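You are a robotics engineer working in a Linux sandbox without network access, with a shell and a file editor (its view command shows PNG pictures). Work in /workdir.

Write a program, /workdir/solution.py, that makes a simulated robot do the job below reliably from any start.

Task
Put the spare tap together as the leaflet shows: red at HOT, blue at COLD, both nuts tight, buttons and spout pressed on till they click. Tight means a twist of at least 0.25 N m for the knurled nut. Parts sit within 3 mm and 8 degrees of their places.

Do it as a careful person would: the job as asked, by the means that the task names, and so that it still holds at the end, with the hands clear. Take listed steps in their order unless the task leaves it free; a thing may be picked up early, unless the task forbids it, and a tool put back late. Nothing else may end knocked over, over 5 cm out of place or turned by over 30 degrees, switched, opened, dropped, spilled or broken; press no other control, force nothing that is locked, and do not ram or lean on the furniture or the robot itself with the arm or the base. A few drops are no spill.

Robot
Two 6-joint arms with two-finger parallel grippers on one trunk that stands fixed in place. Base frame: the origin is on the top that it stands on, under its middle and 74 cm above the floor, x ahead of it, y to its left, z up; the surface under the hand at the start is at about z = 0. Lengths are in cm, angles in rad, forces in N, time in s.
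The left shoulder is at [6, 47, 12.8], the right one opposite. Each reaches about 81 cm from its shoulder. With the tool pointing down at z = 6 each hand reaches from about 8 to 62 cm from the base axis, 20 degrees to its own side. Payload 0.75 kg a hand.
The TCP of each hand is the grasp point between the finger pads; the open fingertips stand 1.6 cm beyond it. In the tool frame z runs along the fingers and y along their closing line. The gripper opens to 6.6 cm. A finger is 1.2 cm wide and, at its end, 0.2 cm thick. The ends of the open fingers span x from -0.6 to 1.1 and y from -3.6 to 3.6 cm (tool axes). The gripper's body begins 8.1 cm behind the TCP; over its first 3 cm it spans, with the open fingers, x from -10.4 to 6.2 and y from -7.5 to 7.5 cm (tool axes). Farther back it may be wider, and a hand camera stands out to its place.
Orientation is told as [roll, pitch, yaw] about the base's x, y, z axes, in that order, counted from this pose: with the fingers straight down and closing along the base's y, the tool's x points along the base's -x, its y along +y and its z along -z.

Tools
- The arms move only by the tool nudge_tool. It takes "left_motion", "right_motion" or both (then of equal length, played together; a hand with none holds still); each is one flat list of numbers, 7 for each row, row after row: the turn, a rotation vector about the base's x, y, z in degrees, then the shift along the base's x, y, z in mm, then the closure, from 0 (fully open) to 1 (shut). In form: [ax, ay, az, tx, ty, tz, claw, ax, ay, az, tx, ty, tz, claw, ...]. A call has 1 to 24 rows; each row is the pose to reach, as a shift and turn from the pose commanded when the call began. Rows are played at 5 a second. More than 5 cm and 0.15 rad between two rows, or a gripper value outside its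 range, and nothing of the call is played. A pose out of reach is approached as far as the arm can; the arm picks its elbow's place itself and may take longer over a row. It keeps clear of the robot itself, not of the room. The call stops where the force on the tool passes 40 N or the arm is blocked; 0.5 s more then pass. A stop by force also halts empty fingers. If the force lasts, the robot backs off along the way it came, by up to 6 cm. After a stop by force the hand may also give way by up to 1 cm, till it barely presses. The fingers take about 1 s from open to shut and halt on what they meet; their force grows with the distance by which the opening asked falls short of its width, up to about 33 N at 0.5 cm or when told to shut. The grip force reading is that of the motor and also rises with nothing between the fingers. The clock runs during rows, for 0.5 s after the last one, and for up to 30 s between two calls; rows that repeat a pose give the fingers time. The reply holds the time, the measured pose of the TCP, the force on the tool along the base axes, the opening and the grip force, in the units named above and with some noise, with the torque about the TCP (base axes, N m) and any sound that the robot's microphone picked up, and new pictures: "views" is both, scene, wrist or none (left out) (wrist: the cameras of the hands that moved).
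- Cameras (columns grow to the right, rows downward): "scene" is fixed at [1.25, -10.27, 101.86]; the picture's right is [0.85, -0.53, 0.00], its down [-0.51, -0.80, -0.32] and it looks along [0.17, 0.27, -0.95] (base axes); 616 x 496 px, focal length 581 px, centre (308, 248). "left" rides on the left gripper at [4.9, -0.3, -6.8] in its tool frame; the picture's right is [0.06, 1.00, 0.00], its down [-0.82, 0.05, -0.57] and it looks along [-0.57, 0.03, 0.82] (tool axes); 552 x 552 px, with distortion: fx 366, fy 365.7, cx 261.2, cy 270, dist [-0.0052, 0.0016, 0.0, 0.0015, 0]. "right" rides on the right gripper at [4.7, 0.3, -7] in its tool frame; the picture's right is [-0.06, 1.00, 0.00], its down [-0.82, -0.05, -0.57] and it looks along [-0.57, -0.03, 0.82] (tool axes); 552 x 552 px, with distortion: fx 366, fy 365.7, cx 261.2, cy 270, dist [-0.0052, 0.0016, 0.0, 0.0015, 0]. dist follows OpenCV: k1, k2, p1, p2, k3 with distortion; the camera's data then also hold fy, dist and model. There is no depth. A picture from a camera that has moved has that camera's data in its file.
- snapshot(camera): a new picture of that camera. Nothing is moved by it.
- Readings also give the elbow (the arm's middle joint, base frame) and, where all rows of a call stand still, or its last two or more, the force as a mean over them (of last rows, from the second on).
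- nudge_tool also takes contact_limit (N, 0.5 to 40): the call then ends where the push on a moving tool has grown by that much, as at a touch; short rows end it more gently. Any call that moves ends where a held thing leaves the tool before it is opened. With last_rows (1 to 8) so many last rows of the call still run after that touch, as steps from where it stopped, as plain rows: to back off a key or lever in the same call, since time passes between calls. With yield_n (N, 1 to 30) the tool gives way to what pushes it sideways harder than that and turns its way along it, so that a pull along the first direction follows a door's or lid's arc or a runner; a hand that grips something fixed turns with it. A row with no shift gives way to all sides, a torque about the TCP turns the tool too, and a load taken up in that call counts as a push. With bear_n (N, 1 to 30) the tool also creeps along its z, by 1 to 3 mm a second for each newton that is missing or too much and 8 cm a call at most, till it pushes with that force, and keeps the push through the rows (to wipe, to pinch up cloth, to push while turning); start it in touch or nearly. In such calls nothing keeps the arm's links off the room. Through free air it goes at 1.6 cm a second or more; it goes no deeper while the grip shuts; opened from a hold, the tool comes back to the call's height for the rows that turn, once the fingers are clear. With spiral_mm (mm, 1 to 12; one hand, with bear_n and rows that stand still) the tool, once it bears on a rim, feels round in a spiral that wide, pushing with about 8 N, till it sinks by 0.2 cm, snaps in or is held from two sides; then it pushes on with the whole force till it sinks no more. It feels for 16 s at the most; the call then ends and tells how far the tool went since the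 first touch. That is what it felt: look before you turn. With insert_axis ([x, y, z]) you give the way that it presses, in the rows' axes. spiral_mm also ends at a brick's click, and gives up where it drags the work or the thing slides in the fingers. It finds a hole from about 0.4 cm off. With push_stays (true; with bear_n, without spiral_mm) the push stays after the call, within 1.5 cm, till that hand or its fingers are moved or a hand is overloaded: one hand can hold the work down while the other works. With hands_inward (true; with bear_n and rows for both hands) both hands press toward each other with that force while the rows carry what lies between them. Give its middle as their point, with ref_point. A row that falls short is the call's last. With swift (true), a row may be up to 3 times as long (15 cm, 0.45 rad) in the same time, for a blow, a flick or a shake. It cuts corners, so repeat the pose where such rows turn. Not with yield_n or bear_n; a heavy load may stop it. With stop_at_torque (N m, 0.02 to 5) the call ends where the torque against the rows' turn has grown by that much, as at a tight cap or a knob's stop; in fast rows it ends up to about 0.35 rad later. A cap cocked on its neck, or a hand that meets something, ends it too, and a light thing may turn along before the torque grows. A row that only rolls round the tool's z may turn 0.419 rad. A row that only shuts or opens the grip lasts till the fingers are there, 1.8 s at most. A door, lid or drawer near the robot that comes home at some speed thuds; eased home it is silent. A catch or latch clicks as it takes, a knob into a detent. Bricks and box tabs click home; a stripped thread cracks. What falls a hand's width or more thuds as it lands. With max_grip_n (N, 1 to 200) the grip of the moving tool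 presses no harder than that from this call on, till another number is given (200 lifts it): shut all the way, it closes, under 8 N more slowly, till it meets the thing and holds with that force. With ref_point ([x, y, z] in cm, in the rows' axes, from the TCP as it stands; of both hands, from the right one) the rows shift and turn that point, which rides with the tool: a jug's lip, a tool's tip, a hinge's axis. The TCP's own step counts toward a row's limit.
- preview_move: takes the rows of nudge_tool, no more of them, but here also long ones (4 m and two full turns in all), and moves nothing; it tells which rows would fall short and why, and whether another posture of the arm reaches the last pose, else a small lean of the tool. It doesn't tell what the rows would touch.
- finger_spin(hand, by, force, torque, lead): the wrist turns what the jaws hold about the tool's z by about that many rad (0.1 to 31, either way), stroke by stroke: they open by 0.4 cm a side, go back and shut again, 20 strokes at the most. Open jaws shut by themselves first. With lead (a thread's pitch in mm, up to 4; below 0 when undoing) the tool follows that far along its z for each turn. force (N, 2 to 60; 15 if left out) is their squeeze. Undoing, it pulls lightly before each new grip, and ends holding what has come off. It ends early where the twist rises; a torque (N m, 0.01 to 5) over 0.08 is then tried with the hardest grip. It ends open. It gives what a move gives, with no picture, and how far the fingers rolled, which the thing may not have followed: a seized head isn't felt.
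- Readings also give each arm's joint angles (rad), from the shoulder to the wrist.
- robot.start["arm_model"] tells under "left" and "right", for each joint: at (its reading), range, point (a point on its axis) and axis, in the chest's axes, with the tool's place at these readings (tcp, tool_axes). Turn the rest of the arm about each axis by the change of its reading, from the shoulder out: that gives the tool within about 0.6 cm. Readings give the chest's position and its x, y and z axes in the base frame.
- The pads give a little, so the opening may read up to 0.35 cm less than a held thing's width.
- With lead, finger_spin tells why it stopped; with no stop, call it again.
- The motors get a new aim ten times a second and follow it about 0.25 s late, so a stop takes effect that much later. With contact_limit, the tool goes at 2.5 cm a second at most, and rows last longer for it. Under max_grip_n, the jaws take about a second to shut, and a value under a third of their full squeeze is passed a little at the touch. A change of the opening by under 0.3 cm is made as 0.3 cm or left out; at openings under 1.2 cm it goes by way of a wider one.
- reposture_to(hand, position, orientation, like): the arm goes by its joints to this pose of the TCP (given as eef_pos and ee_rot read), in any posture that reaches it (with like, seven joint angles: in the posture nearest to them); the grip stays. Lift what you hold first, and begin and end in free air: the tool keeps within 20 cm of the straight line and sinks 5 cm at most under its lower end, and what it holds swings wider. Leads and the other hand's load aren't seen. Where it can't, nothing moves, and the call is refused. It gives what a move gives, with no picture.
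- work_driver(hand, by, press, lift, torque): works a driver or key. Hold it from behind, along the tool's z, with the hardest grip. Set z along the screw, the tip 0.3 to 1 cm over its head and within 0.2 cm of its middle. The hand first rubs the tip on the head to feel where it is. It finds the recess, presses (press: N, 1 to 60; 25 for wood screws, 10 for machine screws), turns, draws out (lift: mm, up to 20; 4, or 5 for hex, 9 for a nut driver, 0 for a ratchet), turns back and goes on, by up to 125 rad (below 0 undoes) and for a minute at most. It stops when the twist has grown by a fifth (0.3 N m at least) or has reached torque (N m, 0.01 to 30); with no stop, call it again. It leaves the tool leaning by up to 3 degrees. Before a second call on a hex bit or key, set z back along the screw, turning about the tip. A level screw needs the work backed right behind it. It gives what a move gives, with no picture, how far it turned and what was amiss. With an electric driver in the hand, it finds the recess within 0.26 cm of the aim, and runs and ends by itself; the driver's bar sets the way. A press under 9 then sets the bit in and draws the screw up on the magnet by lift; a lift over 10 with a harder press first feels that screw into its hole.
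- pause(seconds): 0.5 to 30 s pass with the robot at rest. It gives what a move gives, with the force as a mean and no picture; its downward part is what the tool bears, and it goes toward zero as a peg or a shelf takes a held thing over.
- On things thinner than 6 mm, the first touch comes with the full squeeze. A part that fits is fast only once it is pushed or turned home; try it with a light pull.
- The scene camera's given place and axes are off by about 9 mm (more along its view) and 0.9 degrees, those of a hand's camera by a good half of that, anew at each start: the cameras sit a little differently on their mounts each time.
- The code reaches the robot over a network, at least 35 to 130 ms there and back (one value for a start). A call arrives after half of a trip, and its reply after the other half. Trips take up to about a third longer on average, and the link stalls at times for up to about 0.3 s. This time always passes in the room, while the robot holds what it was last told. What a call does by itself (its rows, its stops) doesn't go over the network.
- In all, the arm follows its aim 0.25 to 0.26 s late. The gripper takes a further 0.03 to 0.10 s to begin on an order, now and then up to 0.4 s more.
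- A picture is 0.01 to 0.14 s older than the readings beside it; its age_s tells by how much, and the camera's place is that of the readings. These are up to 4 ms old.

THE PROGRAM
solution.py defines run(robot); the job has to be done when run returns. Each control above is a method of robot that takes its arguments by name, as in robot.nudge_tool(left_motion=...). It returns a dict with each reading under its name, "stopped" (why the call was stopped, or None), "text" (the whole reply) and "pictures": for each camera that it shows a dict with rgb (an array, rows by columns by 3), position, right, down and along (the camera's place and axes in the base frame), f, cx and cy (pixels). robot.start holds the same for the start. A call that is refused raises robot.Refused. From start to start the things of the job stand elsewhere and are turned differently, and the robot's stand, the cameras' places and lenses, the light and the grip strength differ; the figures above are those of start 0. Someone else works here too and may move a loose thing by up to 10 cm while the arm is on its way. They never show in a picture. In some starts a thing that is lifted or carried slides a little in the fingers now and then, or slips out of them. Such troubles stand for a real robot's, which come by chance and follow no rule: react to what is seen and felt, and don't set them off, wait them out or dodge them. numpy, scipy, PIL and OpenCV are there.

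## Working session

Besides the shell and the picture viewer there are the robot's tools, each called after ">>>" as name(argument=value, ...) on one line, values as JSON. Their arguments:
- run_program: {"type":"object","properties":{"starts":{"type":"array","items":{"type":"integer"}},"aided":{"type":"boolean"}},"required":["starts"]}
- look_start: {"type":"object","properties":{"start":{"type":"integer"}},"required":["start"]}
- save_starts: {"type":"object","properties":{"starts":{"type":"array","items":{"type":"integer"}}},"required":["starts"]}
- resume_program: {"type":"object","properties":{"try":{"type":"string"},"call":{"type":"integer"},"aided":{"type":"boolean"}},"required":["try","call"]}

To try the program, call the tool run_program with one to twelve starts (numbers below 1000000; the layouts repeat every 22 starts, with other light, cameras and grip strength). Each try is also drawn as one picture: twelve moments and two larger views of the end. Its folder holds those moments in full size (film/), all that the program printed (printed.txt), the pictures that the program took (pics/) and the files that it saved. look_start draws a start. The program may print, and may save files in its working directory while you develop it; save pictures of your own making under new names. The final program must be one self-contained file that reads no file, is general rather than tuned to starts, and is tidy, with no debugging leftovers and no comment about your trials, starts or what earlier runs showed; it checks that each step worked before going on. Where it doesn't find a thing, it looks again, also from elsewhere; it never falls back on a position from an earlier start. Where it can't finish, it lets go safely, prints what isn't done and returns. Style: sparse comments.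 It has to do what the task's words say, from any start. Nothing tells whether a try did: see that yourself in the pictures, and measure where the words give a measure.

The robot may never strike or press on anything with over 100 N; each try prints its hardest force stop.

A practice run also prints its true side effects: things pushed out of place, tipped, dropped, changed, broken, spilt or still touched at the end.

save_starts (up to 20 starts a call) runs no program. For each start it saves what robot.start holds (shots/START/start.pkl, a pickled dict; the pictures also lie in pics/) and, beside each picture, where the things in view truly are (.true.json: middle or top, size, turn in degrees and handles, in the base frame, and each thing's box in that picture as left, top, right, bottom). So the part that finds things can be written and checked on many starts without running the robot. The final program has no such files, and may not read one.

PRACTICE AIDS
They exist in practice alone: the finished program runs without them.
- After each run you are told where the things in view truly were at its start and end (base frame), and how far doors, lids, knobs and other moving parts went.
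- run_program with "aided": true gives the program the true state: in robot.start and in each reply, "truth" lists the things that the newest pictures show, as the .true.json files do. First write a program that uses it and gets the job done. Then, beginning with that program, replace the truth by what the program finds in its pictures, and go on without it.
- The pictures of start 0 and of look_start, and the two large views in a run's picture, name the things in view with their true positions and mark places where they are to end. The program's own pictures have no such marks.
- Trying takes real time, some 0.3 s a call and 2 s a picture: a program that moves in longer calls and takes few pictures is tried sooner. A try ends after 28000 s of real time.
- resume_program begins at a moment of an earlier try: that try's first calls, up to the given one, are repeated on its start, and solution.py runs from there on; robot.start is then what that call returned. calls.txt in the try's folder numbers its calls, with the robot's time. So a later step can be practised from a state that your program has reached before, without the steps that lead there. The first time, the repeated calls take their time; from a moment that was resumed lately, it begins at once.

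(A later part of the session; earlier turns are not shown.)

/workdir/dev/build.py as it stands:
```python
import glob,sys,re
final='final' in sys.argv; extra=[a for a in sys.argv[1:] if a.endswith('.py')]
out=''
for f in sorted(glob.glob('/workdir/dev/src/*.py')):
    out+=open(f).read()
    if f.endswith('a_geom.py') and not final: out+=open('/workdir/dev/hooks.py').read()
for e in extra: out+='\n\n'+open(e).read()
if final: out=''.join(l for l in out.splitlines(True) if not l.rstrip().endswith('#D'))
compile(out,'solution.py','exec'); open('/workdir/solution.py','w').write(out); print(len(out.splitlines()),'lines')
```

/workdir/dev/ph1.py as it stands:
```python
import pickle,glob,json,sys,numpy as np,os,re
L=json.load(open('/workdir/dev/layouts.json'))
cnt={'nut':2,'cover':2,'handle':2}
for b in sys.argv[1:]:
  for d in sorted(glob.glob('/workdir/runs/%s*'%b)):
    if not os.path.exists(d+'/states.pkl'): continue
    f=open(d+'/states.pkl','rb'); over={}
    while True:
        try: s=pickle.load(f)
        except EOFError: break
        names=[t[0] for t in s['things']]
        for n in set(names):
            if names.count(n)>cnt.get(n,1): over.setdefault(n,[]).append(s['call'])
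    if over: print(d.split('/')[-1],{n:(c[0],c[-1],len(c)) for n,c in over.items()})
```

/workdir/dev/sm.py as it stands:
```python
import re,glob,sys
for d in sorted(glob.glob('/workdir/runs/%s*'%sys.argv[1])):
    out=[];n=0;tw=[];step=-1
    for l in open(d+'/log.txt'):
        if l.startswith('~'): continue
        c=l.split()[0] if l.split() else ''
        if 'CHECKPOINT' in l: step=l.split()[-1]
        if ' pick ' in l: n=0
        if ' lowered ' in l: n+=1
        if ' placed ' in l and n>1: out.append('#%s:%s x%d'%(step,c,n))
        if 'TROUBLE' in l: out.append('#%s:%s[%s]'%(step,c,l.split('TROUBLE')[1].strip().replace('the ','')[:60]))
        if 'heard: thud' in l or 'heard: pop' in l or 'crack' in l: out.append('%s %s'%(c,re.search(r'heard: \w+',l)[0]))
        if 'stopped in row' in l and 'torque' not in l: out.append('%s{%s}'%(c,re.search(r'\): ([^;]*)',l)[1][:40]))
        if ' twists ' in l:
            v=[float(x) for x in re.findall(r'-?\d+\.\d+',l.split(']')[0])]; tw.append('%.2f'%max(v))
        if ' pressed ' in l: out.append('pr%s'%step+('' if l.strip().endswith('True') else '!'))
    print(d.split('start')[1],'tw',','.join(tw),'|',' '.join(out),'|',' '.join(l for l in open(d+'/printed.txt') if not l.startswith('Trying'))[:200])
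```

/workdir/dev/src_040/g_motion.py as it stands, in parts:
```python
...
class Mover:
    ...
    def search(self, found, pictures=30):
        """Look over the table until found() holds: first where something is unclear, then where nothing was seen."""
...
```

```bash
cd /workdir; python dev/ph2.py 046 | grep -v '\[\]'; python dev/ph1.py 046; python dev/sm.py 046 | cut -c1-330; for d in runs/046*; do echo ${d##*start} $(sed -n '/DISPLACED/,$p' $d/log.txt | grep -E '^ [0-9]+ stand' | awk '{print substr($3,1,4),$6,$8}' | tr '\n' ';'); done; grep -B12 -A6 "no clear way" runs/046_start770032/log.txt | grep -v '^~' | cut -c1-200
```

```text
046_start770026 {'nut': (32, 32, 1)}
046_start770028 {'cartridge stand': (779, 781, 2)}
046_start770034 {'flange': (207, 933, 103)}
046_start770038 {'handle': (31, 37, 3)}
046_start770041 {'handle': (35, 38, 2)}
046_start770081 {'handle': (404, 404, 1)}
770026 tw 0.45,0.46 | 632{the held thing left the tool} #10:632[arm stopped in row 8 (right hand): held thing left tool] 632{the held thing left the tool 
} pr11 | 
770028 tw 0.57,0.47 | pr11 #11:702[spout stand was not gripped] #11:775[spout stand was not gripped] | 
770030 tw 0.45,0.54 | #5:409[cover is not where it was] pr11 #11:797[no grip was found for cartridge stand] #11:799[no grip was found for cartridge stand] #11:801[no grip was found for cartridge stand] #11:803[no grip was found for cartridge stand] #11:805[no grip was found for cartridge stand] | 
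770031 tw 0.44,0.42 | #5:394[cover is not where it was] pr11 #11:808[spout stand was not gripped] #11:888[spout stand was not gripped] | 
770032 tw 0.54,0.46 | #0:38[red cartridge is not where it was] #7:551[no clear way was found] pr11 | 
770033 tw 0.46,0.51 | pr11 #11:782[spout stand was not gripped] #11:907[spout stand was not gripped] | 
770034 tw 0.59,0.49 | 577{the held thing left the tool} #10:577[arm stopped in row 6 (left hand): held thing left tool] 577{the held thing left the tool 
} #11:740 x2 pr11 #11:774[spout stand was not gripped] #11:897[spout stand was not gripped] | 
770038 tw 0.45,0.49 | #5:392[cover is not where it was] 409{the held thing left the tool} #5:409[arm stopped in row 3 (left hand): held thing left tool] 409{the held thing left the tool 
} pr11 #11:856[spout stand was not gripped] 874{the held thing left the tool} #11:874[arm stopped in row 2 (right hand): held thing left tool] 874{the held thing left the tool 
} #11:985[spout stand was not gripped] | 
770040 tw 0.51,0.45 | 492{the held thing left the tool} #7:492[arm stopped in row 6 (left hand): held thing left tool] 492{the held thing left the tool 
} pr11 #11:779[spout stand was not gripped] #11:880[spout stand was not gripped] | 
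770041 tw 0.48,0.47 | pr9 pr11 | 
770081 tw 0.44,0.49 | #0:93 x3 #5:404[cover is not where it was] 509{the held thing left the tool} #7:509[arm stopped in row 7 (left hand): held thing left tool] 509{the held thing left the tool 
} pr11 #11:863[spout stand was not gripped] #11:940[spout stand was not gripped] | 
770103 tw 0.44,0.46 | #1:82[blue cartridge is not where it was] pr11 #11:705[spout stand was not gripped] #11:738[no grip was found for cartridge stand] #11:740[no grip was found for cartridge stand] #11:742[no grip was found for cartridge stand] #11:744[no grip was found for cartridge stand] #11:746[no grip was found for cartri
770026 cart 6.8 8;cart 0.3 0;spou 8.0 1;spou 0.1 0;
770028 spou 9.9 42;spou 10.0 42;spou 0.4 0;cart 8.6 46;cart 0.1 0;
770030 spou 9.6 6;spou 0.1 0;cart 0.2 0;
770031 spou 7.3 7;spou 7.3 7;spou 0.1 0;cart 9.2 32;cart 0.2 1;
770032 cart 6.2 11;cart 0.0 0;spou 7.3 26;spou 0.1 0;
770033 cart 8.0 34;cart 0.1 0;spou 6.9 7;spou 6.9 7;spou 0.3 0;
770034 cart 8.3 33;cart 0.1 0;spou 8.2 7;spou 8.2 7;spou 0.1 0;
770038 cart 9.6 44;cart 0.1 0;spou 9.2 40;spou 9.1 40;spou 0.6 0;
770040 cart 7.6 48;cart 0.1 0;spou 6.0 31;spou 6.0 31;spou 0.1 0;
770041 cart 9.1 59;cart 0.1 0;spou 6.1 27;spou 0.1 0;
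770081 spou 5.6 3;spou 5.6 3;spou 0.2 0;cart 7.0 12;cart 0.1 0;
770103 spou 8.2 43;spou 8.2 43;spou 0.0 0;cart 0.1 0;
 548 pick handle left [ 0.24  0.77 -0.16 -0.22  1.33  0.05] [0.2 0.9 1.4]
 549 gap 4.34 32.6
 551 TROUBLE no clear way was found 
 555 held True [ 0.04  0.03 -1.01 -0.12 -1.63 -0.14] 4.34 q 0.93
```

View /workdir/runs/046_start770030/film.png

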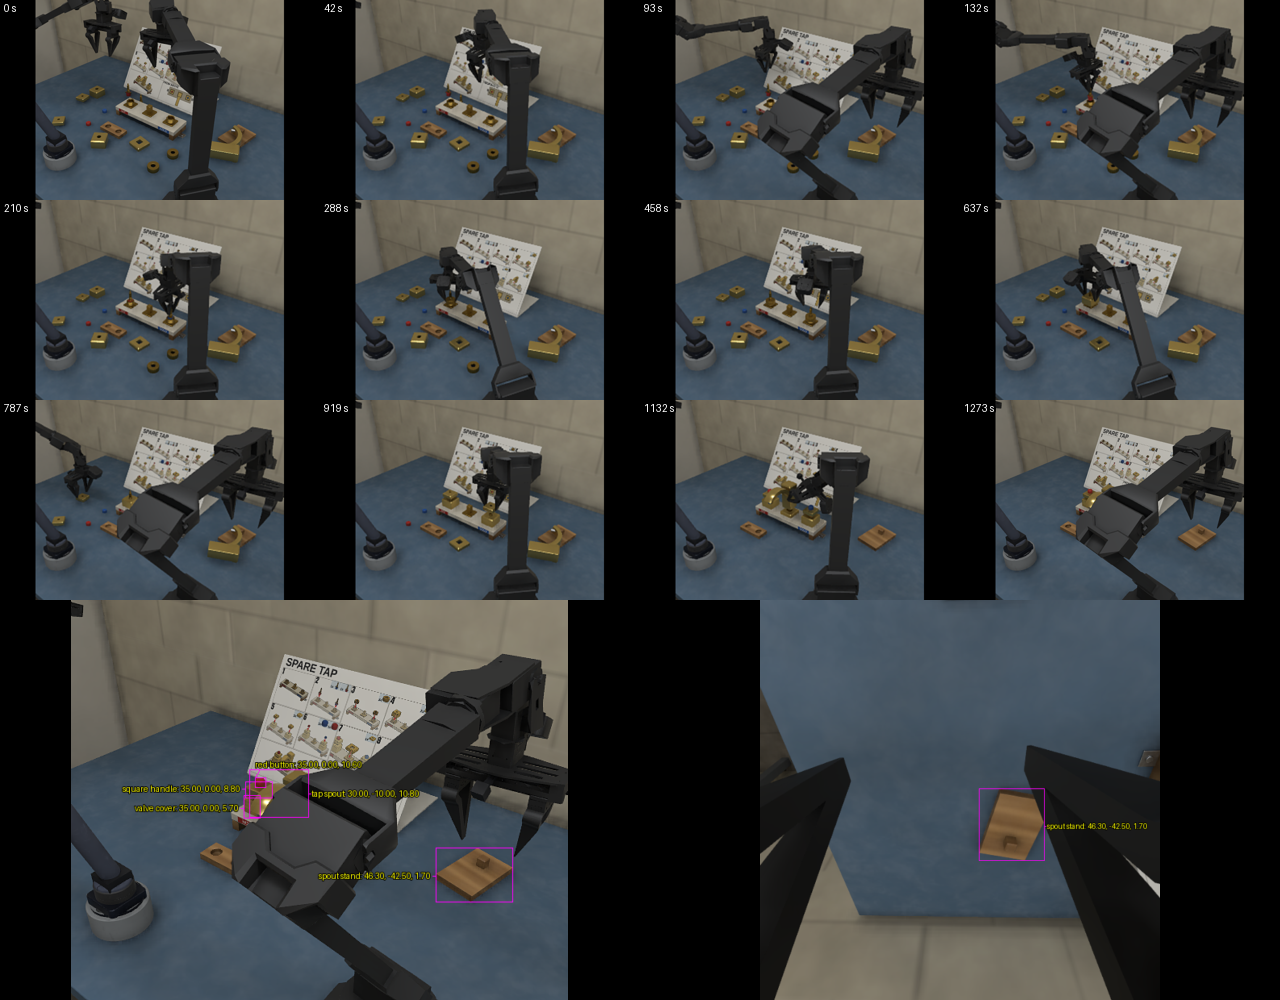

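```bash
cd /workdir; grep -E '(new|remove|no fit|saw|examined|plan) flange' runs/046_start770034/log.txt | grep -v '^~.*saw' | cut -c1-130 | head -30; grep -E 'new handle' runs/046_start770081/log.txt runs/039_start440009/log.txt; grep -hE '^ [0-9]+ new ' runs/04[456]*/log.txt runs/03[689]*/log.txt | sed 's/\[/ /;s/\]/ /' | python -c "
import sys,re
for l in sys.stdin:
    m=re.search(r'new ([a-z ]+?) +(-?[\d.]+) +(-?[\d.]+)',l); x,y=float(m[2]),float(m[3])
    if abs(y)>50 or x>60 or x<0: print(l.strip())
" | sort -k3,3 | cut -c1-100 | head -40
```

```text
 37 new flange [48.24 10.29  0.65] yaw 31 tilt 0 q 0.88 trust 0.80
~ 48   no fit flange vis 0.28 bare 0.00 q 0.45 n 2 d 29
~ 51   no fit flange vis 0.33 bare 0.00 q 0.89 n 33 d 25
~ 59   no fit flange vis 0.33 bare 0.00 q 0.64 n 16 d 24
~ 76   no fit flange vis 0.33 bare 0.00 q 0.93 n 27 d 23
 207 new flange [ 40.72 -57.16   0.65] yaw -3 tilt 0 q 0.48 trust 0.29
~ 227   no fit flange vis 0.33 bare 0.00 q 0.96 n 30 d 23
~ 346   no fit flange vis 0.33 bare 0.00 q 0.78 n 8 d 27
~ 371   no fit flange vis 0.28 bare 0.00 q 0.83 n 9 d 28
~ 440   no fit flange vis 0.33 bare 0.00 q 0.85 n 6 d 26
~ 455   no fit flange vis 0.33 bare 0.00 q 0.91 n 22 d 31
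~ 493   no fit flange vis 0.33 bare 0.00 q 0.86 n 19 d 30
 563 plan flange [48.23 10.22  0.69] 2 28 cost 7.8 ('left', -16, array([40.4 , 10.34,  3.98]), 0, True, False)
 577 remove flange [49.39 10.21  2.78]
 582   no fit flange vis 1.00 bare 0.00 q 0.16 n 18 d 18
 584   no fit flange vis 1.00 bare 0.00 q 0.22 n 24 d 18
 586   no fit flange vis 1.00 bare 0.50 q 0.07 n 7 d 18
 590 new flange [49.5  10.15  0.65] yaw 32 tilt 0 q 0.97 trust 0.89
 593   no fit flange vis 1.00 bare 0.00 q 0.16 n 17 d 18
 595   no fit flange vis 1.00 bare 0.50 q 0.08 n 8 d 18
 597   no fit flange vis 1.00 bare 0.50 q 0.07 n 7 d 18
 604 examined flange [49.46 10.16  0.8 ] yaw -148 tilt 0 merit 19.0 q 0.92 3 ['flange']
 604 remove flange [49.48 10.13  0.67]
 604 plan flange [49.46 10.16  0.65] 4 28 cost 2.8 ('left', 0, array([40.4 , 10.34,  3.98]), 0, True, False)
 646   saw flange q 0.61 n 113 chi 71 d 11 [-1.65 -0.17  0.11 -1.54 -6.85  0.64]
runs/046_start770081/log.txt: 33 new handle [25.68 42.95  1.05] yaw 29 tilt 0 q 0.83 trust 0.64
runs/046_start770081/log.txt: 33 new handle [23.69 23.78  1.05] yaw 29 tilt 0 q 0.86 trust 0.63
runs/046_start770081/log.txt: 404 new handle [50.67 41.13  1.05] yaw 34 tilt 0 q 0.48 trust 0.40
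runs/046_start770081/log.txt: 404 new handle [49.44 40.31  1.05] yaw 34 tilt 0 q 0.63 trust 0.52
runs/046_start770081/log.txt: 513 new handle [33.97 37.79  1.05] yaw 38 tilt 0 q 0.97 trust 0.92
runs/039_start440009/log.txt: 34 new handle [33.98 44.73  1.05] yaw 9 tilt 0 q 0.82 trust 0.70
runs/039_start440009/log.txt: 36 new handle [20.44 32.47  1.05] yaw 73 tilt 0 q 0.94 trust 0.90
runs/039_start440009/log.txt: 675 new handle [ 56.47 -56.35   1.05] yaw 1 tilt 0 q 0.61 trust 0.33
35 new cover  65.91 44.04  1.65  yaw 66 tilt 0 q 0.97 trust 0.67
37 new cover  65.94 43.85  1.65  yaw 66 tilt 0 q 0.97 trust 0.68
207 new flange   40.72 -57.16   0.65  yaw -3 tilt 0 q 0.48 trust 0.29
30 new handle  -0.69 17.68  1.05  yaw 73 tilt 0 q 0.95 trust 0.69
33 new handle  -0.59 17.59  1.05  yaw 73 tilt 0 q 0.65 trust 0.61
33 new handle  -0.61 17.64  1.05  yaw 73 tilt 0 q 0.71 trust 0.65
35 new handle  30.79 53.38  1.05  yaw 71 tilt 0 q 0.92 trust 0.77
37 new handle  30.85 53.25  1.05  yaw 73 tilt 0 q 0.72 trust 0.67
515 new handle  39.54 57.51  1.05  yaw 75 tilt 0 q 0.75 trust 0.70
675 new handle   56.47 -56.35   1.05  yaw 1 tilt 0 q 0.61 trust 0.33
```

```bash
cd /workdir; python dev/build.py final && cp solution.py dev/final_047.py; python dev/build.py dev/x_chaos.py
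```

```text
2378 lines
2513 lines
```

>>> run_program(starts=[770044,770045,770046,770047,770049,770051,770057,770058,770061,770064,770065,770125])

```text
start 770044: the program ran to its end; ended at 1148 s after 729 calls; force stops 0; side effects: none; picture: runs/047_start770044/film.png
truly, at the start (base frame, cm): red cartridge middle [14.1, 32.8, 3.2], turned 42.0 degrees; valve cover middle [43.0, 20.9, 1.7], turned -93.0 degrees; square handle middle [16.1, 22.0, 1.1], turned 5.0 degrees; blue cartridge middle [42.9, 29.1, 3.2], turned -32.0 degrees; valve cover middle [51.2, 46.7, 1.7], turned -111.0 degrees; square handle middle [34.9, 36.5, 1.1], turned 139.0 degrees; spout flange middle [16.3, -5.7, 0.7], turned 72.0 degrees; knurled nut middle [13.0, 2.6, 0.8], turned 42.0 degrees; red button middle [37.5, 26.3, 0.6], turned 93.0 degrees; knurled nut middle [26.0, -9.1, 0.8], turned 59.0 degrees; blue button middle [22.5, 32.9, 0.6], turned 128.0 degrees; tap spout middle [38.2, -7.7, 4.3], turned 172.0 degrees; cartridge stand middle [21.5, 12.0, 0.7], turned -90.0 degrees; leaflet middle [59.6, 13.2, 13.3], turned -93.0 degrees; spout stand middle [37.7, -22.0, 1.7], turned -90.0 degrees
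truly, at the end (base frame, cm): valve cover middle [35.0, 14.9, 5.7], turned 0.0 degrees; square handle middle [35.0, 15.0, 8.8], turned 90.0 degrees; valve cover middle [35.0, -5.1, 5.7], turned 0.0 degrees; square handle middle [35.0, -5.1, 8.8], turned -90.0 degrees; spout flange middle [35.1, 5.0, 4.7], turned 90.0 degrees; red button middle [35.0, 14.9, 10.6], turned 9.0 degrees; tap spout middle [30.0, 5.0, 10.8], turned -90.0 degrees; spout stand middle [37.7, -22.0, 1.7], turned -90.0 degrees
Trying again because the cover is not where it was.

start 770045: the program ran to its end; ended at 1525 s after 929 calls; force stops 0; side effects: none; picture: runs/047_start770045/film.png
truly, at the start (base frame, cm): red cartridge middle [49.4, 12.2, 3.2], turned 125.0 degrees; valve cover middle [15.5, 31.5, 1.7], turned -107.0 degrees; square handle middle [53.0, 34.6, 1.1], turned 20.0 degrees; blue cartridge middle [48.5, -3.5, 3.2], turned 124.0 degrees; valve cover middle [16.2, 4.0, 1.7], turned 23.0 degrees; square handle middle [44.3, 36.1, 1.1], turned -97.0 degrees; spout flange middle [10.7, -19.1, 0.7], turned -123.0 degrees; knurled nut middle [28.2, -3.7, 0.8], turned -101.0 degrees; red button middle [26.3, 23.4, 0.6], turned -173.0 degrees; knurled nut middle [27.3, -15.0, 0.8], turned -103.0 degrees; blue button middle [20.5, 15.8, 0.6], turned -53.0 degrees; tap spout middle [51.1, -27.2, 3.0], turned -135.0 degrees; cartridge stand middle [26.5, 7.0, 0.7], turned -90.0 degrees; spout stand middle [42.9, -32.5, 1.7], turned -70.0 degrees; leaflet middle [65.6, 5.6, 13.3], turned -88.0 degrees
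truly, at the end (base frame, cm): valve cover middle [39.9, -10.0, 5.7], turned -90.0 degrees; square handle middle [40.0, -9.9, 8.8], turned 0.0 degrees; valve cover middle [40.0, 9.9, 5.7], turned 0.0 degrees; square handle middle [40.0, 10.0, 8.8], turned -180.0 degrees; spout flange middle [40.1, 0.1, 4.7], turned 90.0 degrees; red button middle [40.0, 10.0, 10.6], turned -131.0 degrees; blue button middle [40.0, -9.9, 10.6], turned 3.0 degrees; tap spout middle [35.0, 0.0, 10.8], turned -90.0 degrees; spout stand middle [42.9, -32.6, 1.7], turned -70.0 degrees
Trying again because the blue cartridge was not gripped.
Trying again because chaos.

start 770046: the program ran to its end; ended at 1855 s after 1071 calls; force stops 0; side effects: none; picture: runs/047_start770046/film.png
truly, at the start (base frame, cm): red cartridge middle [25.4, -24.2, 3.2], turned -1.0 degrees; valve cover middle [11.8, 5.3, 1.7], turned 149.0 degrees; square handle middle [14.8, -11.2, 1.1], turned -115.0 degrees; blue cartridge middle [17.4, -2.1, 3.2], turned -158.0 degrees; valve cover middle [49.8, 24.1, 1.7], turned -41.0 degrees; square handle middle [32.3, 13.8, 1.1], turned 90.0 degrees; spout flange middle [14.7, -27.1, 0.7], turned -102.0 degrees; knurled nut middle [34.0, -10.3, 0.8], turned -174.0 degrees; red button middle [28.6, 6.9, 0.6], turned 118.0 degrees; knurled nut middle [25.5, -15.3, 0.8], turned -85.0 degrees; blue button middle [27.4, 23.8, 0.6], turned 107.0 degrees; tap spout middle [30.7, -45.8, 2.6], turned -102.0 degrees; spout stand middle [35.5, -37.4, 1.7], turned -87.0 degrees
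truly, at the end (base frame, cm): valve cover middle [40.1, -20.0, 5.7], turned 90.0 degrees; square handle middle [40.0, 0.1, 8.8], turned 90.0 degrees; valve cover middle [40.0, 0.0, 5.7], turned -90.0 degrees; square handle middle [40.0, -19.9, 8.8], turned -180.0 degrees; spout flange middle [39.9, -9.9, 4.7], turned -180.0 degrees; red button middle [40.0, 0.1, 10.6], turned 112.0 degrees; blue button middle [40.0, -19.9, 10.6], turned 125.0 degrees; tap spout middle [35.0, -10.0, 10.8], turned -90.0 degrees; spout stand middle [35.5, -37.4, 1.7], turned -87.0 degrees
Trying again because chaos.
Trying again because chaos.
Trying again because chaos.
Trying again because the arm stopped in row 22 (left hand): the held thing left the tool.
Trying again because the handle slipped out.

start 770047: the program ran to its end; ended at 687 s after 287 calls; force stops 0; side effects: none; picture: runs/047_start770047/film.png
truly, at the start (base frame, cm): red cartridge middle [48.5, -7.0, 3.2], turned -67.0 degrees; valve cover middle [34.4, 22.0, 1.7], turned -40.0 degrees; square handle middle [53.0, 35.1, 1.1], turned 1.0 degrees; blue cartridge middle [9.8, 20.8, 3.2], turned -94.0 degrees; valve cover middle [49.1, 12.1, 1.7], turned 112.0 degrees; square handle middle [21.4, 31.8, 1.1], turned 36.0 degrees; spout flange middle [28.7, -3.5, 0.7], turned 156.0 degrees; knurled nut middle [17.8, 6.3, 0.8], turned -100.0 degrees; red button middle [16.8, 12.6, 0.6], turned -177.0 degrees; knurled nut middle [17.5, -15.8, 0.8], turned -99.0 degrees; blue button middle [35.7, 31.8, 0.6], turned 173.0 degrees; tap spout middle [23.8, -34.7, 2.1], turned 72.0 degrees; spout stand middle [28.5, -26.3, 1.7], turned -66.0 degrees; cartridge stand middle [26.5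, 7.0, 0.7], turned -90.0 degrees; leaflet middle [65.5, 2.1, 13.3], turned -88.0 degrees
truly, at the end (base frame, cm): red cartridge middle [40.0, 10.0, 7.7], turned -89.0 degrees; valve cover middle [34.4, 22.0, 1.7], turned -40.0 degrees; square handle middle [53.0, 35.1, 1.1], turned 1.0 degrees; blue cartridge middle [11.6, -2.9, 0.8], turned 121.0 degrees; valve cover middle [49.1, 12.1, 1.7], turned 112.0 degrees; square handle middle [21.4, 31.8, 1.1], turned 36.0 degrees; spout flange middle [28.7, -3.5, 0.7], turned 156.0 degrees; knurled nut middle [17.8, 6.3, 0.8], turned -100.0 degrees; red button middle [14.9, 9.6, 0.6], turned -175.0 degrees; knurled nut middle [17.5, -15.8, 0.8], turned -99.0 degrees; blue button middle [35.7, 31.8, 0.6], turned 173.0 degrees; tap spout middle [23.8, -34.7, 2.1], turned 72.0 degrees; spout stand middle [28.5, -26.3, 1.7], turned -66.0 degrees
Trying again because chaos.
Trying again because chaos.
Trying again because the blue cartridge was not gripped.
Trying again because the blue cartridge was not gripped.
Trying again because the blue cartridge was not gripped.
Trying again because the blue cartridge was not gripped.
Trying again because the blue cartridge was not gripped.
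Stopped because the blue cartridge is not where it was. Not done: blue cartridge at COLD, nut at HOT, nut at COLD, cover at HOT, cover at COLD, handle at HOT, handle at COLD, red button at HOT, blue button at COLD, flange, spout

start 770049: the program ran to its end; ended at 1584 s after 925 calls; force stops 0; side effects: none; picture: runs/047_start770049/film.png
truly, at the start (base frame, cm): red cartridge middle [42.6, 10.1, 3.2], turned 49.0 degrees; valve cover middle [27.6, 30.6, 1.7], turned 95.0 degrees; square handle middle [21.8, 43.4, 1.1], turned 2.0 degrees; blue cartridge middle [28.8, 5.9, 3.2], turned 22.0 degrees; valve cover middle [38.6, 25.1, 1.7], turned 145.0 degrees; square handle middle [41.9, 38.7, 1.1], turned 75.0 degrees; spout flange middle [21.4, -19.8, 0.7], turned -130.0 degrees; knurled nut middle [12.3, 13.7, 0.8], turned -142.0 degrees; red button middle [18.8, 21.8, 0.6], turned 6.0 degrees; knurled nut middle [21.8, -8.8, 0.8], turned 133.0 degrees; blue button middle [13.9, 21.0, 0.6], turned 102.0 degrees; tap spout middle [27.8, -34.7, 2.1], turned 91.0 degrees; cartridge stand middle [21.5, 12.0, 0.7], turned -90.0 degrees; spout stand middle [37.8, -22.0, 1.7], turned -90.0 degrees; leaflet middle [60.4, 6.1, 13.3], turned -87.0 degrees
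truly, at the end (base frame, cm): valve cover middle [35.1, 15.0, 5.7], turned 0.0 degrees; square handle middle [35.0, -4.9, 8.8], turned 90.0 degrees; valve cover middle [35.0, -4.9, 5.7], turned 90.0 degrees; square handle middle [35.1, 15.0, 8.8], turned -180.0 degrees; spout flange middle [35.1, 5.1, 4.7], turned 90.0 degrees; red button middle [35.0, 15.0, 10.6], turned 34.0 degrees; blue button middle [35.0, -5.0, 10.6], turned 19.0 degrees; tap spout middle [30.0, 5.0, 10.8], turned -90.0 degrees; spout stand middle [37.8, -22.0, 1.7], turned -90.0 degrees
Trying again because chaos.
Trying again because the cover has moved in the fingers.
Trying again because chaos.
Trying again because chaos.

start 770051: the program ran to its end; ended at 429 s after 178 calls; force stops 0; side effects: none; picture: runs/047_start770051/film.png
truly, at the start (base frame, cm): red cartridge middle [23.9, -0.1, 3.2], turned -134.0 degrees; valve cover middle [28.9, 33.5, 1.7], turned 13.0 degrees; square handle middle [16.4, 23.1, 1.1], turned -45.0 degrees; blue cartridge middle [38.3, -3.0, 3.2], turned 95.0 degrees; valve cover middle [27.8, 23.3, 1.7], turned 147.0 degrees; square handle middle [-1.0, 17.6, 1.1], turned -18.0 degrees; spout flange middle [12.5, -28.2, 0.7], turned 173.0 degrees; knurled nut middle [6.7, -8.0, 0.8], turned 68.0 degrees; red button middle [9.2, 6.8, 0.6], turned 95.0 degrees; knurled nut middle [12.7, -15.7, 0.8], turned -131.0 degrees; blue button middle [17.7, 16.4, 0.6], turned 32.0 degrees; tap spout middle [27.6, -35.9, 2.8], turned -78.0 degrees; spout stand middle [28.7, -29.0, 1.7], turned -76.0 degrees; cartridge stand middle [16.5, 7.0, 0.7], turned -90.0 degrees; leaflet middle [54.1, 1.1, 13.3], turned -85.0 degrees
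truly, at the end (base frame, cm): red cartridge middle [30.0, 10.0, 7.7], turned -90.0 degrees; valve cover middle [28.9, 33.5, 1.7], turned 13.0 degrees; square handle middle [16.4, 23.1, 1.1], turned -45.0 degrees; blue cartridge middle [37.3, 5.3, 0.9], turned -15.0 degrees; valve cover middle [27.8, 23.3, 1.7], turned 147.0 degrees; square handle middle [-1.0, 17.6, 1.1], turned -18.0 degrees; spout flange middle [12.5, -28.2, 0.7], turned 173.0 degrees; knurled nut middle [6.7, -8.0, 0.8], turned 68.0 degrees; red button middle [9.2, 6.8, 0.6], turned 95.0 degrees; knurled nut middle [12.7, -15.7, 0.8], turned -131.0 degrees; blue button middle [17.7, 16.4, 0.6], turned 32.0 degrees; tap spout middle [27.6, -35.9, 2.8], turned -78.0 degrees; spout stand middle [28.7, -29.0, 1.7], turned -76.0 degrees
Trying again because chaos.
Trying again because no grip was found for the blue cartridge.
Trying again because no grip was found for the blue cartridge.
Trying again because no grip was found for the blue cartridge.
Trying again because no grip was found for the blue cartridge.
Trying again because no grip was found for the blue cartridge.
Trying again because no grip was found for the blue cartridge.
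Stopped because no grip was found for the blue cartridge. Not done: blue cartridge at COLD, nut at HOT, nut at COLD, cover at HOT, cover at COLD, handle at HOT, handle at COLD, red button at HOT, blue button at COLD, flange, spout

start 770057: the program ran to its end; ended at 1453 s after 616 calls; force stops 0; side effects: none; picture: runs/047_start770057/film.png
truly, at the start (base frame, cm): red cartridge middle [9.8, 19.4, 3.2], turned -111.0 degrees; valve cover middle [27.4, 7.3, 1.7], turned -4.0 degrees; square handle middle [31.6, 27.5, 1.1], turned -85.0 degrees; blue cartridge middle [26.0, -2.1, 3.2], turned 6.0 degrees; valve cover middle [44.5, 11.9, 1.7], turned -31.0 degrees; square handle middle [56.3, 38.0, 1.1], turned 111.0 degrees; spout flange middle [19.2, -18.2, 0.7], turned 52.0 degrees; knurled nut middle [11.5, 4.1, 0.8], turned -152.0 degrees; red button middle [18.4, 19.8, 0.6], turned 88.0 degrees; knurled nut middle [23.2, -10.8, 0.8], turned -178.0 degrees; blue button middle [16.2, 31.5, 0.6], turned -104.0 degrees; tap spout middle [40.4, -31.8, 2.1], turned -159.0 degrees; spout stand middle [37.8, -21.7, 1.7], turned -91.0 degrees; cartridge stand middle [21.5, 12.0, 0.7], turned -90.0 degrees; leaflet middle [60.6, 10.0, 13.3], turned -92.0 degrees
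truly, at the end (base frame, cm): red cartridge middle [35.0, 15.1, 7.7], turned -90.0 degrees; valve cover middle [27.4, 7.3, 1.7], turned -4.0 degrees; square handle middle [31.6, 27.5, 1.1], turned -85.0 degrees; blue cartridge middle [27.8, 5.7, 6.5], turned 18.0 degrees; valve cover middle [44.5, 11.9, 1.7], turned -31.0 degrees; square handle middle [56.3, 38.0, 1.1], turned 111.0 degrees; spout flange middle [19.2, -18.2, 0.7], turned 52.0 degrees; knurled nut middle [11.5, 4.1, 0.8], turned -152.0 degrees; red button middle [18.4, 19.8, 0.6], turned 88.0 degrees; knurled nut middle [23.2, -10.8, 0.8], turned -178.0 degrees; blue button middle [16.2, 31.5, 0.6], turned -104.0 degrees; tap spout middle [40.4, -31.8, 2.1], turned -159.0 degrees; spout stand middle [37.8, -21.7, 1.7], turned -91.0 degrees
Trying again because chaos.
Trying again because the blue cartridge was not found.
Trying again because the blue cartridge was not found.
Trying again because the blue cartridge was not found.
Trying again because the blue cartridge was not found.
Trying again because the blue cartridge was not found.
Trying again because the blue cartridge was not found.
Stopped because the blue cartridge was not found. Not done: blue cartridge at COLD, nut at HOT, nut at COLD, cover at HOT, cover at COLD, handle at HOT, handle at COLD, red button at HOT, blue button at COLD, flange, spout

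start 770058: the program ran to its end; ended at 2004 s after 1168 calls; force stops 0; side effects: none; picture: runs/047_start770058/film.png
truly, at the start (base frame, cm): red cartridge middle [26.5, 11.5, 3.2], turned 85.0 degrees; valve cover middle [53.7, 46.0, 1.7], turned -140.0 degrees; square handle middle [30.0, 43.0, 1.1], turned -93.0 degrees; blue cartridge middle [20.3, 30.1, 3.2], turned -63.0 degrees; valve cover middle [31.1, 25.2, 1.7], turned -14.0 degrees; square handle middle [28.4, 33.9, 1.1], turned 71.0 degrees; spout flange middle [23.9, -25.3, 0.7], turned -64.0 degrees; knurled nut middle [15.4, 5.9, 0.8], turned 10.0 degrees; red button middle [15.6, 28.1, 0.6], turned 57.0 degrees; knurled nut middle [14.6, -14.3, 0.8], turned 66.0 degrees; blue button middle [18.1, 37.0, 0.6], turned 77.0 degrees; tap spout middle [30.1, -8.5, 2.1], turned 93.0 degrees; cartridge stand middle [21.5, 12.0, 0.7], turned -90.0 degrees; spout stand middle [37.8, -22.0, 1.7], turned -90.0 degrees; leaflet middle [56.5, 15.1, 13.3], turned -99.0 degrees
truly, at the end (base frame, cm): valve cover middle [35.1, -5.1, 5.7], turned -90.0 degrees; square handle middle [35.0, -5.1, 8.8], turned 0.0 degrees; valve cover middle [35.0, 15.1, 5.7], turned 0.0 degrees; square handle middle [35.0, 15.0, 8.8], turned 0.0 degrees; spout flange middle [35.0, 5.1, 4.7], turned -90.0 degrees; red button middle [35.0, 15.0, 10.6], turned 63.0 degrees; blue button middle [35.0, -5.0, 10.6], turned -162.0 degrees; tap spout middle [30.0, 5.0, 10.8], turned -90.0 degrees; spout stand middle [37.8, -22.0, 1.7], turned -90.0 degrees
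Trying again because chaos.
Trying again because the arm stopped in row 3 (left hand): the held thing left the tool.
Trying again because the arm stopped in row 7 (right hand): the held thing left the tool.
Trying again because chaos.
Trying again because chaos.
Trying again because chaos.
Trying again because chaos.
Trying again because the arm stopped in row 3 (right hand): the held thing left the tool.

start 770061: the program ran to its end; ended at 1606 s after 807 calls; force stops 0; side effects: none; picture: runs/047_start770061/film.png
truly, at the start (base frame, cm): red cartridge middle [28.2, -1.5, 3.2], turned 127.0 degrees; valve cover middle [29.8, 33.1, 1.7], turned -30.0 degrees; square handle middle [49.5, 21.6, 1.1], turned 62.0 degrees; blue cartridge middle [42.9, 2.6, 3.2], turned 29.0 degrees; valve cover middle [30.7, 21.9, 1.7], turned -94.0 degrees; square handle middle [12.4, 10.9, 1.1], turned 69.0 degrees; spout flange middle [11.8, -20.7, 0.7], turned 40.0 degrees; knurled nut middle [24.2, -7.4, 0.8], turned 15.0 degrees; red button middle [26.0, 11.0, 0.6], turned 105.0 degrees; knurled nut middle [21.9, -21.8, 0.8], turned -147.0 degrees; blue button middle [20.3, 29.9, 0.6], turned -113.0 degrees; tap spout middle [23.7, -34.7, 2.1], turned 15.0 degrees; spout stand middle [33.8, -35.4, 1.7], turned -93.0 degrees; leaflet middle [61.5, -8.6, 13.3], turned -90.0 degrees; cartridge stand middle [21.5, 2.0, 0.7], turned -90.0 degrees
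truly, at the end (base frame, cm): red cartridge middle [35.0, 5.0, 7.6], turned -90.0 degrees; valve cover middle [19.2, 41.4, 2.6], turned -178.0 degrees; square handle middle [49.5, 21.6, 1.1], turned 62.0 degrees; blue cartridge middle [35.0, -14.9, 7.6], turned 90.0 degrees; valve cover middle [34.9, 5.0, 5.7], turned 180.0 degrees; square handle middle [12.4, 10.9, 1.1], turned 69.0 degrees; spout flange middle [11.8, -20.7, 0.7], turned 40.0 degrees; red button middle [26.0, 11.0, 0.6], turned 105.0 degrees; knurled nut middle [35.0, -15.0, 5.8], turned -164.0 degrees; blue button middle [20.3, 29.9, 0.6], turned -113.0 degrees; tap spout middle [23.7, -34.7, 2.1], turned 15.0 degrees; spout stand middle [33.8, -35.4, 1.7], turned -93.0 degrees
Trying again because chaos.
Trying again because chaos.
Trying again because chaos.
Trying again because chaos.
Trying again because no grip was found for the cover.
Trying again because no grip was found for the cover.
Trying again because no grip was found for the cover.
Trying again because no grip was found for the cover.
Trying again because no grip was found for the cover.
Trying again because no grip was found for the cover.
Stopped because no grip was found for the cover. Not done: cover at COLD, handle at HOT, handle at COLD, red button at HOT, blue button at COLD, flange, spout

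start 770064: the program ran to its end; ended at 1739 s after 1021 calls; force stops 0; side effects: none; picture: runs/047_start770064/film.png
truly, at the start (base frame, cm): red cartridge middle [32.1, -8.1, 3.2], turned 61.0 degrees; valve cover middle [50.1, 0.3, 1.7], turned 179.0 degrees; square handle middle [28.2, 30.4, 1.1], turned -85.0 degrees; blue cartridge middle [12.4, -4.8, 3.2], turned -115.0 degrees; valve cover middle [65.0, 43.7, 1.7], turned -115.0 degrees; square handle middle [30.0, 53.0, 1.1], turned 161.0 degrees; knurled nut middle [23.3, 4.6, 0.8], turned 103.0 degrees; red button middle [22.5, 35.3, 0.6], turned -154.0 degrees; knurled nut middle [23.6, -12.5, 0.8], turned -59.0 degrees; blue button middle [31.7, 37.9, 0.6], turned -115.0 degrees; tap spout middle [36.3, -22.6, 2.1], turned 116.0 degrees; spout stand middle [42.7, -17.0, 1.7], turned -90.0 degrees; cartridge stand middle [26.5, 17.0, 0.7], turned -90.0 degrees; leaflet middle [65.4, 10.6, 13.3], turned -90.0 degrees
truly, at the end (base frame, cm): valve cover middle [40.0, -0.1, 5.7], turned 90.0 degrees; square handle middle [40.1, 20.0, 8.8], turned 180.0 degrees; valve cover middle [40.0, 19.9, 5.7], turned -90.0 degrees; square handle middle [40.0, -0.1, 8.8], turned -90.0 degrees; spout flange middle [40.1, 9.9, 4.7], turned 0.0 degrees; blue button middle [40.0, 0.0, 10.6], turned 60.0 degrees; tap spout middle [35.0, 10.0, 10.8], turned -90.0 degrees; cartridge stand middle [26.5, 17.0, 0.7], turned -90.0 degrees
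Trying again because chaos.
Trying again because the cover is not where it was.
Trying again because chaos.
Trying again because the arm stopped in row 6 (left hand): the held thing left the tool.

start 770065: the program ran to its end; ended at 1856 s after 1018 calls; force stops 0; side effects: none; picture: runs/047_start770065/film.png
truly, at the start (base frame, cm): red cartridge middle [35.7, 4.3, 3.2], turned -70.0 degrees; valve cover middle [46.6, 39.7, 1.7], turned -60.0 degrees; square handle middle [13.8, 21.3, 1.1], turned 8.0 degrees; blue cartridge middle [17.5, 35.6, 3.2], turned 27.0 degrees; valve cover middle [36.4, 36.8, 1.7], turned 18.0 degrees; square handle middle [32.6, 22.3, 1.1], turned -48.0 degrees; spout flange middle [16.3, -34.3, 0.7], turned -65.0 degrees; knurled nut middle [18.4, -11.1, 0.8], turned 170.0 degrees; red button middle [26.0, 19.5, 0.6], turned 172.0 degrees; knurled nut middle [35.8, -20.2, 0.8], turned 36.0 degrees; blue button middle [24.0, 28.5, 0.6], turned -69.0 degrees; tap spout middle [38.3, -36.1, 2.7], turned -62.0 degrees; leaflet middle [54.2, 7.0, 13.3], turned -89.0 degrees; spout stand middle [31.3, -31.6, 1.7], turned -63.0 degrees; cartridge stand middle [16.5, 7.0, 0.7], turned -90.0 degrees
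truly, at the end (base frame, cm): valve cover middle [30.0, -10.0, 5.7], turned -91.0 degrees; square handle middle [30.1, -9.9, 8.8], turned 180.0 degrees; valve cover middle [30.0, 9.9, 5.7], turned 0.0 degrees; square handle middle [30.0, 10.0, 8.8], turned -90.0 degrees; spout flange middle [30.0, 0.0, 4.7], turned 90.0 degrees; red button middle [30.0, 10.0, 10.6], turned 25.0 degrees; blue button middle [30.0, -9.9, 10.6], turned 54.0 degrees; tap spout middle [25.0, 0.0, 10.8], turned -90.0 degrees; spout stand middle [31.1, -33.7, 1.7], turned -74.0 degrees
Trying again because chaos.
Trying again because the blue cartridge was not gripped.
Trying again because chaos.
Trying again because chaos.
Trying again because chaos.
Trying again because chaos.
Trying again because the arm stopped in row 6 (left hand): the held thing left the tool.
Trying again because the arm stopped in row 7 (left hand): the held thing left the tool.
Trying again because chaos.

start 770125: the program ran to its end; ended at 1184 s after 510 calls; force stops 0; side effects: none; picture: runs/047_start770125/film.png
truly, at the start (base frame, cm): red cartridge middle [34.9, 25.5, 3.2], turned -131.0 degrees; valve cover middle [51.2, 36.4, 1.7], turned 119.0 degrees; square handle middle [23.8, 23.3, 1.1], turned 29.0 degrees; blue cartridge middle [49.4, -4.2, 3.2], turned -157.0 degrees; valve cover middle [48.2, 11.2, 1.7], turned -123.0 degrees; square handle middle [25.8, 42.5, 1.1], turned -151.0 degrees; spout flange middle [32.1, -6.4, 0.7], turned 178.0 degrees; knurled nut middle [21.9, 1.4, 0.8], turned 90.0 degrees; red button middle [19.8, 15.8, 0.6], turned 57.0 degrees; knurled nut middle [22.1, -15.0, 0.8], turned 58.0 degrees; blue button middle [30.8, 31.0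, 0.6], turned -51.0 degrees; tap spout middle [47.1, -23.2, 6.5], turned -119.0 degrees; cartridge stand middle [26.5, 12.0, 0.7], turned -90.0 degrees; spout stand middle [49.7, -24.8, 1.7], turned -119.0 degrees; leaflet middle [64.6, 5.4, 13.3], turned -91.0 degrees
truly, at the end (base frame, cm): red cartridge middle [40.0, 15.0, 7.6], turned 90.0 degrees; valve cover middle [51.2, 36.4, 1.7], turned 119.0 degrees; square handle middle [23.8, 23.3, 1.1], turned 29.0 degrees; blue cartridge middle [40.0, -5.0, 7.6], turned -91.0 degrees; valve cover middle [51.5, 10.7, 1.7], turned -142.0 degrees; square handle middle [25.8, 42.5, 1.1], turned -151.0 degrees; spout flange middle [32.1, -6.4, 0.7], turned 178.0 degrees; knurled nut middle [40.0, 15.0, 5.8], turned 76.0 degrees; red button middle [19.8, 15.8, 0.6], turned 57.0 degrees; knurled nut middle [40.0, -5.0, 5.8], turned 25.0 degrees; blue button middle [30.8, 31.0, 0.6], turned -51.0 degrees; tap spout middle [47.1, -23.2, 6.5], turned -119.0 degrees; spout stand middle [49.7, -24.8, 1.7], turned -119.0 degrees
Trying again because chaos.
Trying again because chaos.
Trying again because no grip was found for the cover.
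Trying again because no grip was found for the cover.
Trying again because no grip was found for the cover.
Trying again because no grip was found for the cover.
Trying again because no grip was found for the cover.
Trying again because no grip was found for the cover.
Stopped because no grip was found for the cover. Not done: cover at HOT, cover at COLD, handle at HOT, handle at COLD, red button at HOT, blue button at COLD, flange, spout
```

```bash
cd /workdir; ls dev dev/src; wc -l dev/src/*.py; ls runs | tail -30
```

```text
dev:
CK
DROPS
N
an.py
ba.py
build.py
ck.py
cl.py
data1.py
deckobs.pkl
dl.py
dl.sh
ed.py
exp2.py
explib.py
final_029.py
final_037.py
final_040.py
final_047.py
fit_spout.py
fit_stands.py
hc.py
hc2.py
hcal.py
hooks.py
hq.pkl
hq.py
hq2.py
hq3.py
hq4.py
hset.pkl
hset.py
hv.py
hv2.py
jl.py
kin.py
layouts.json
lg.sh
lib.py
ls1.py
ls2.py
mk.sh
mock.py
models_dev.py
mont.py
ph1.py
ph2.py
raw.sh
score.py
self.pkl
sm.py
spout.pkl
src
src_017
src_019
src_020
src_021
src_022
src_027
src_034
src_040
st1.py
st2.py
st3.py
st4.py
stands.png
stat.py
t1.py
t10.py
t11.py
t12.py
t13.py
t14.py
t2.py
t20.py
t21.py
t22.py
t23.py
t24.py
t25.py
t26.py
t27.py
t28.py
t29.py
t3.py
t30.py
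t31.py
t32.py
t33.py
t34.py
t35.py
t36.py
t37.py
t38.py
t39.py
t4.py
t5.py
t6.py
t7.py
t8.py
t9.py
up.pkl
x_chaos.py
x_drop.py
x_flip.py
x_low.py
x_nut.py
x_self.py
x_stand.py
x_survey.py
zm.py

dev/src:
a_geom.py
b_models.py
c_view.py
d_kin.py
e_arm.py
f_world.py
g_motion.py
h_plan.py
i_job.py
   203 dev/src/a_geom.py
   153 dev/src/b_models.py
   287 dev/src/c_view.py
    58 dev/src/d_kin.py
   332 dev/src/e_arm.py
   405 dev/src/f_world.py
   225 dev/src/g_motion.py
   242 dev/src/h_plan.py
   513 dev/src/i_job.py
  2418 total
045_start770020
045_start770021
045_start770023
045_start770029
045_start770037
045_start770059
046_start770026
046_start770028
046_start770030
046_start770031
046_start770032
046_start770033
046_start770034
046_start770038
046_start770040
046_start770041
046_start770081
046_start770103
047_start770044
047_start770045
047_start770046
047_start770047
047_start770049
047_start770051
047_start770057
047_start770058
047_start770061
047_start770064
047_start770065
047_start770125
```

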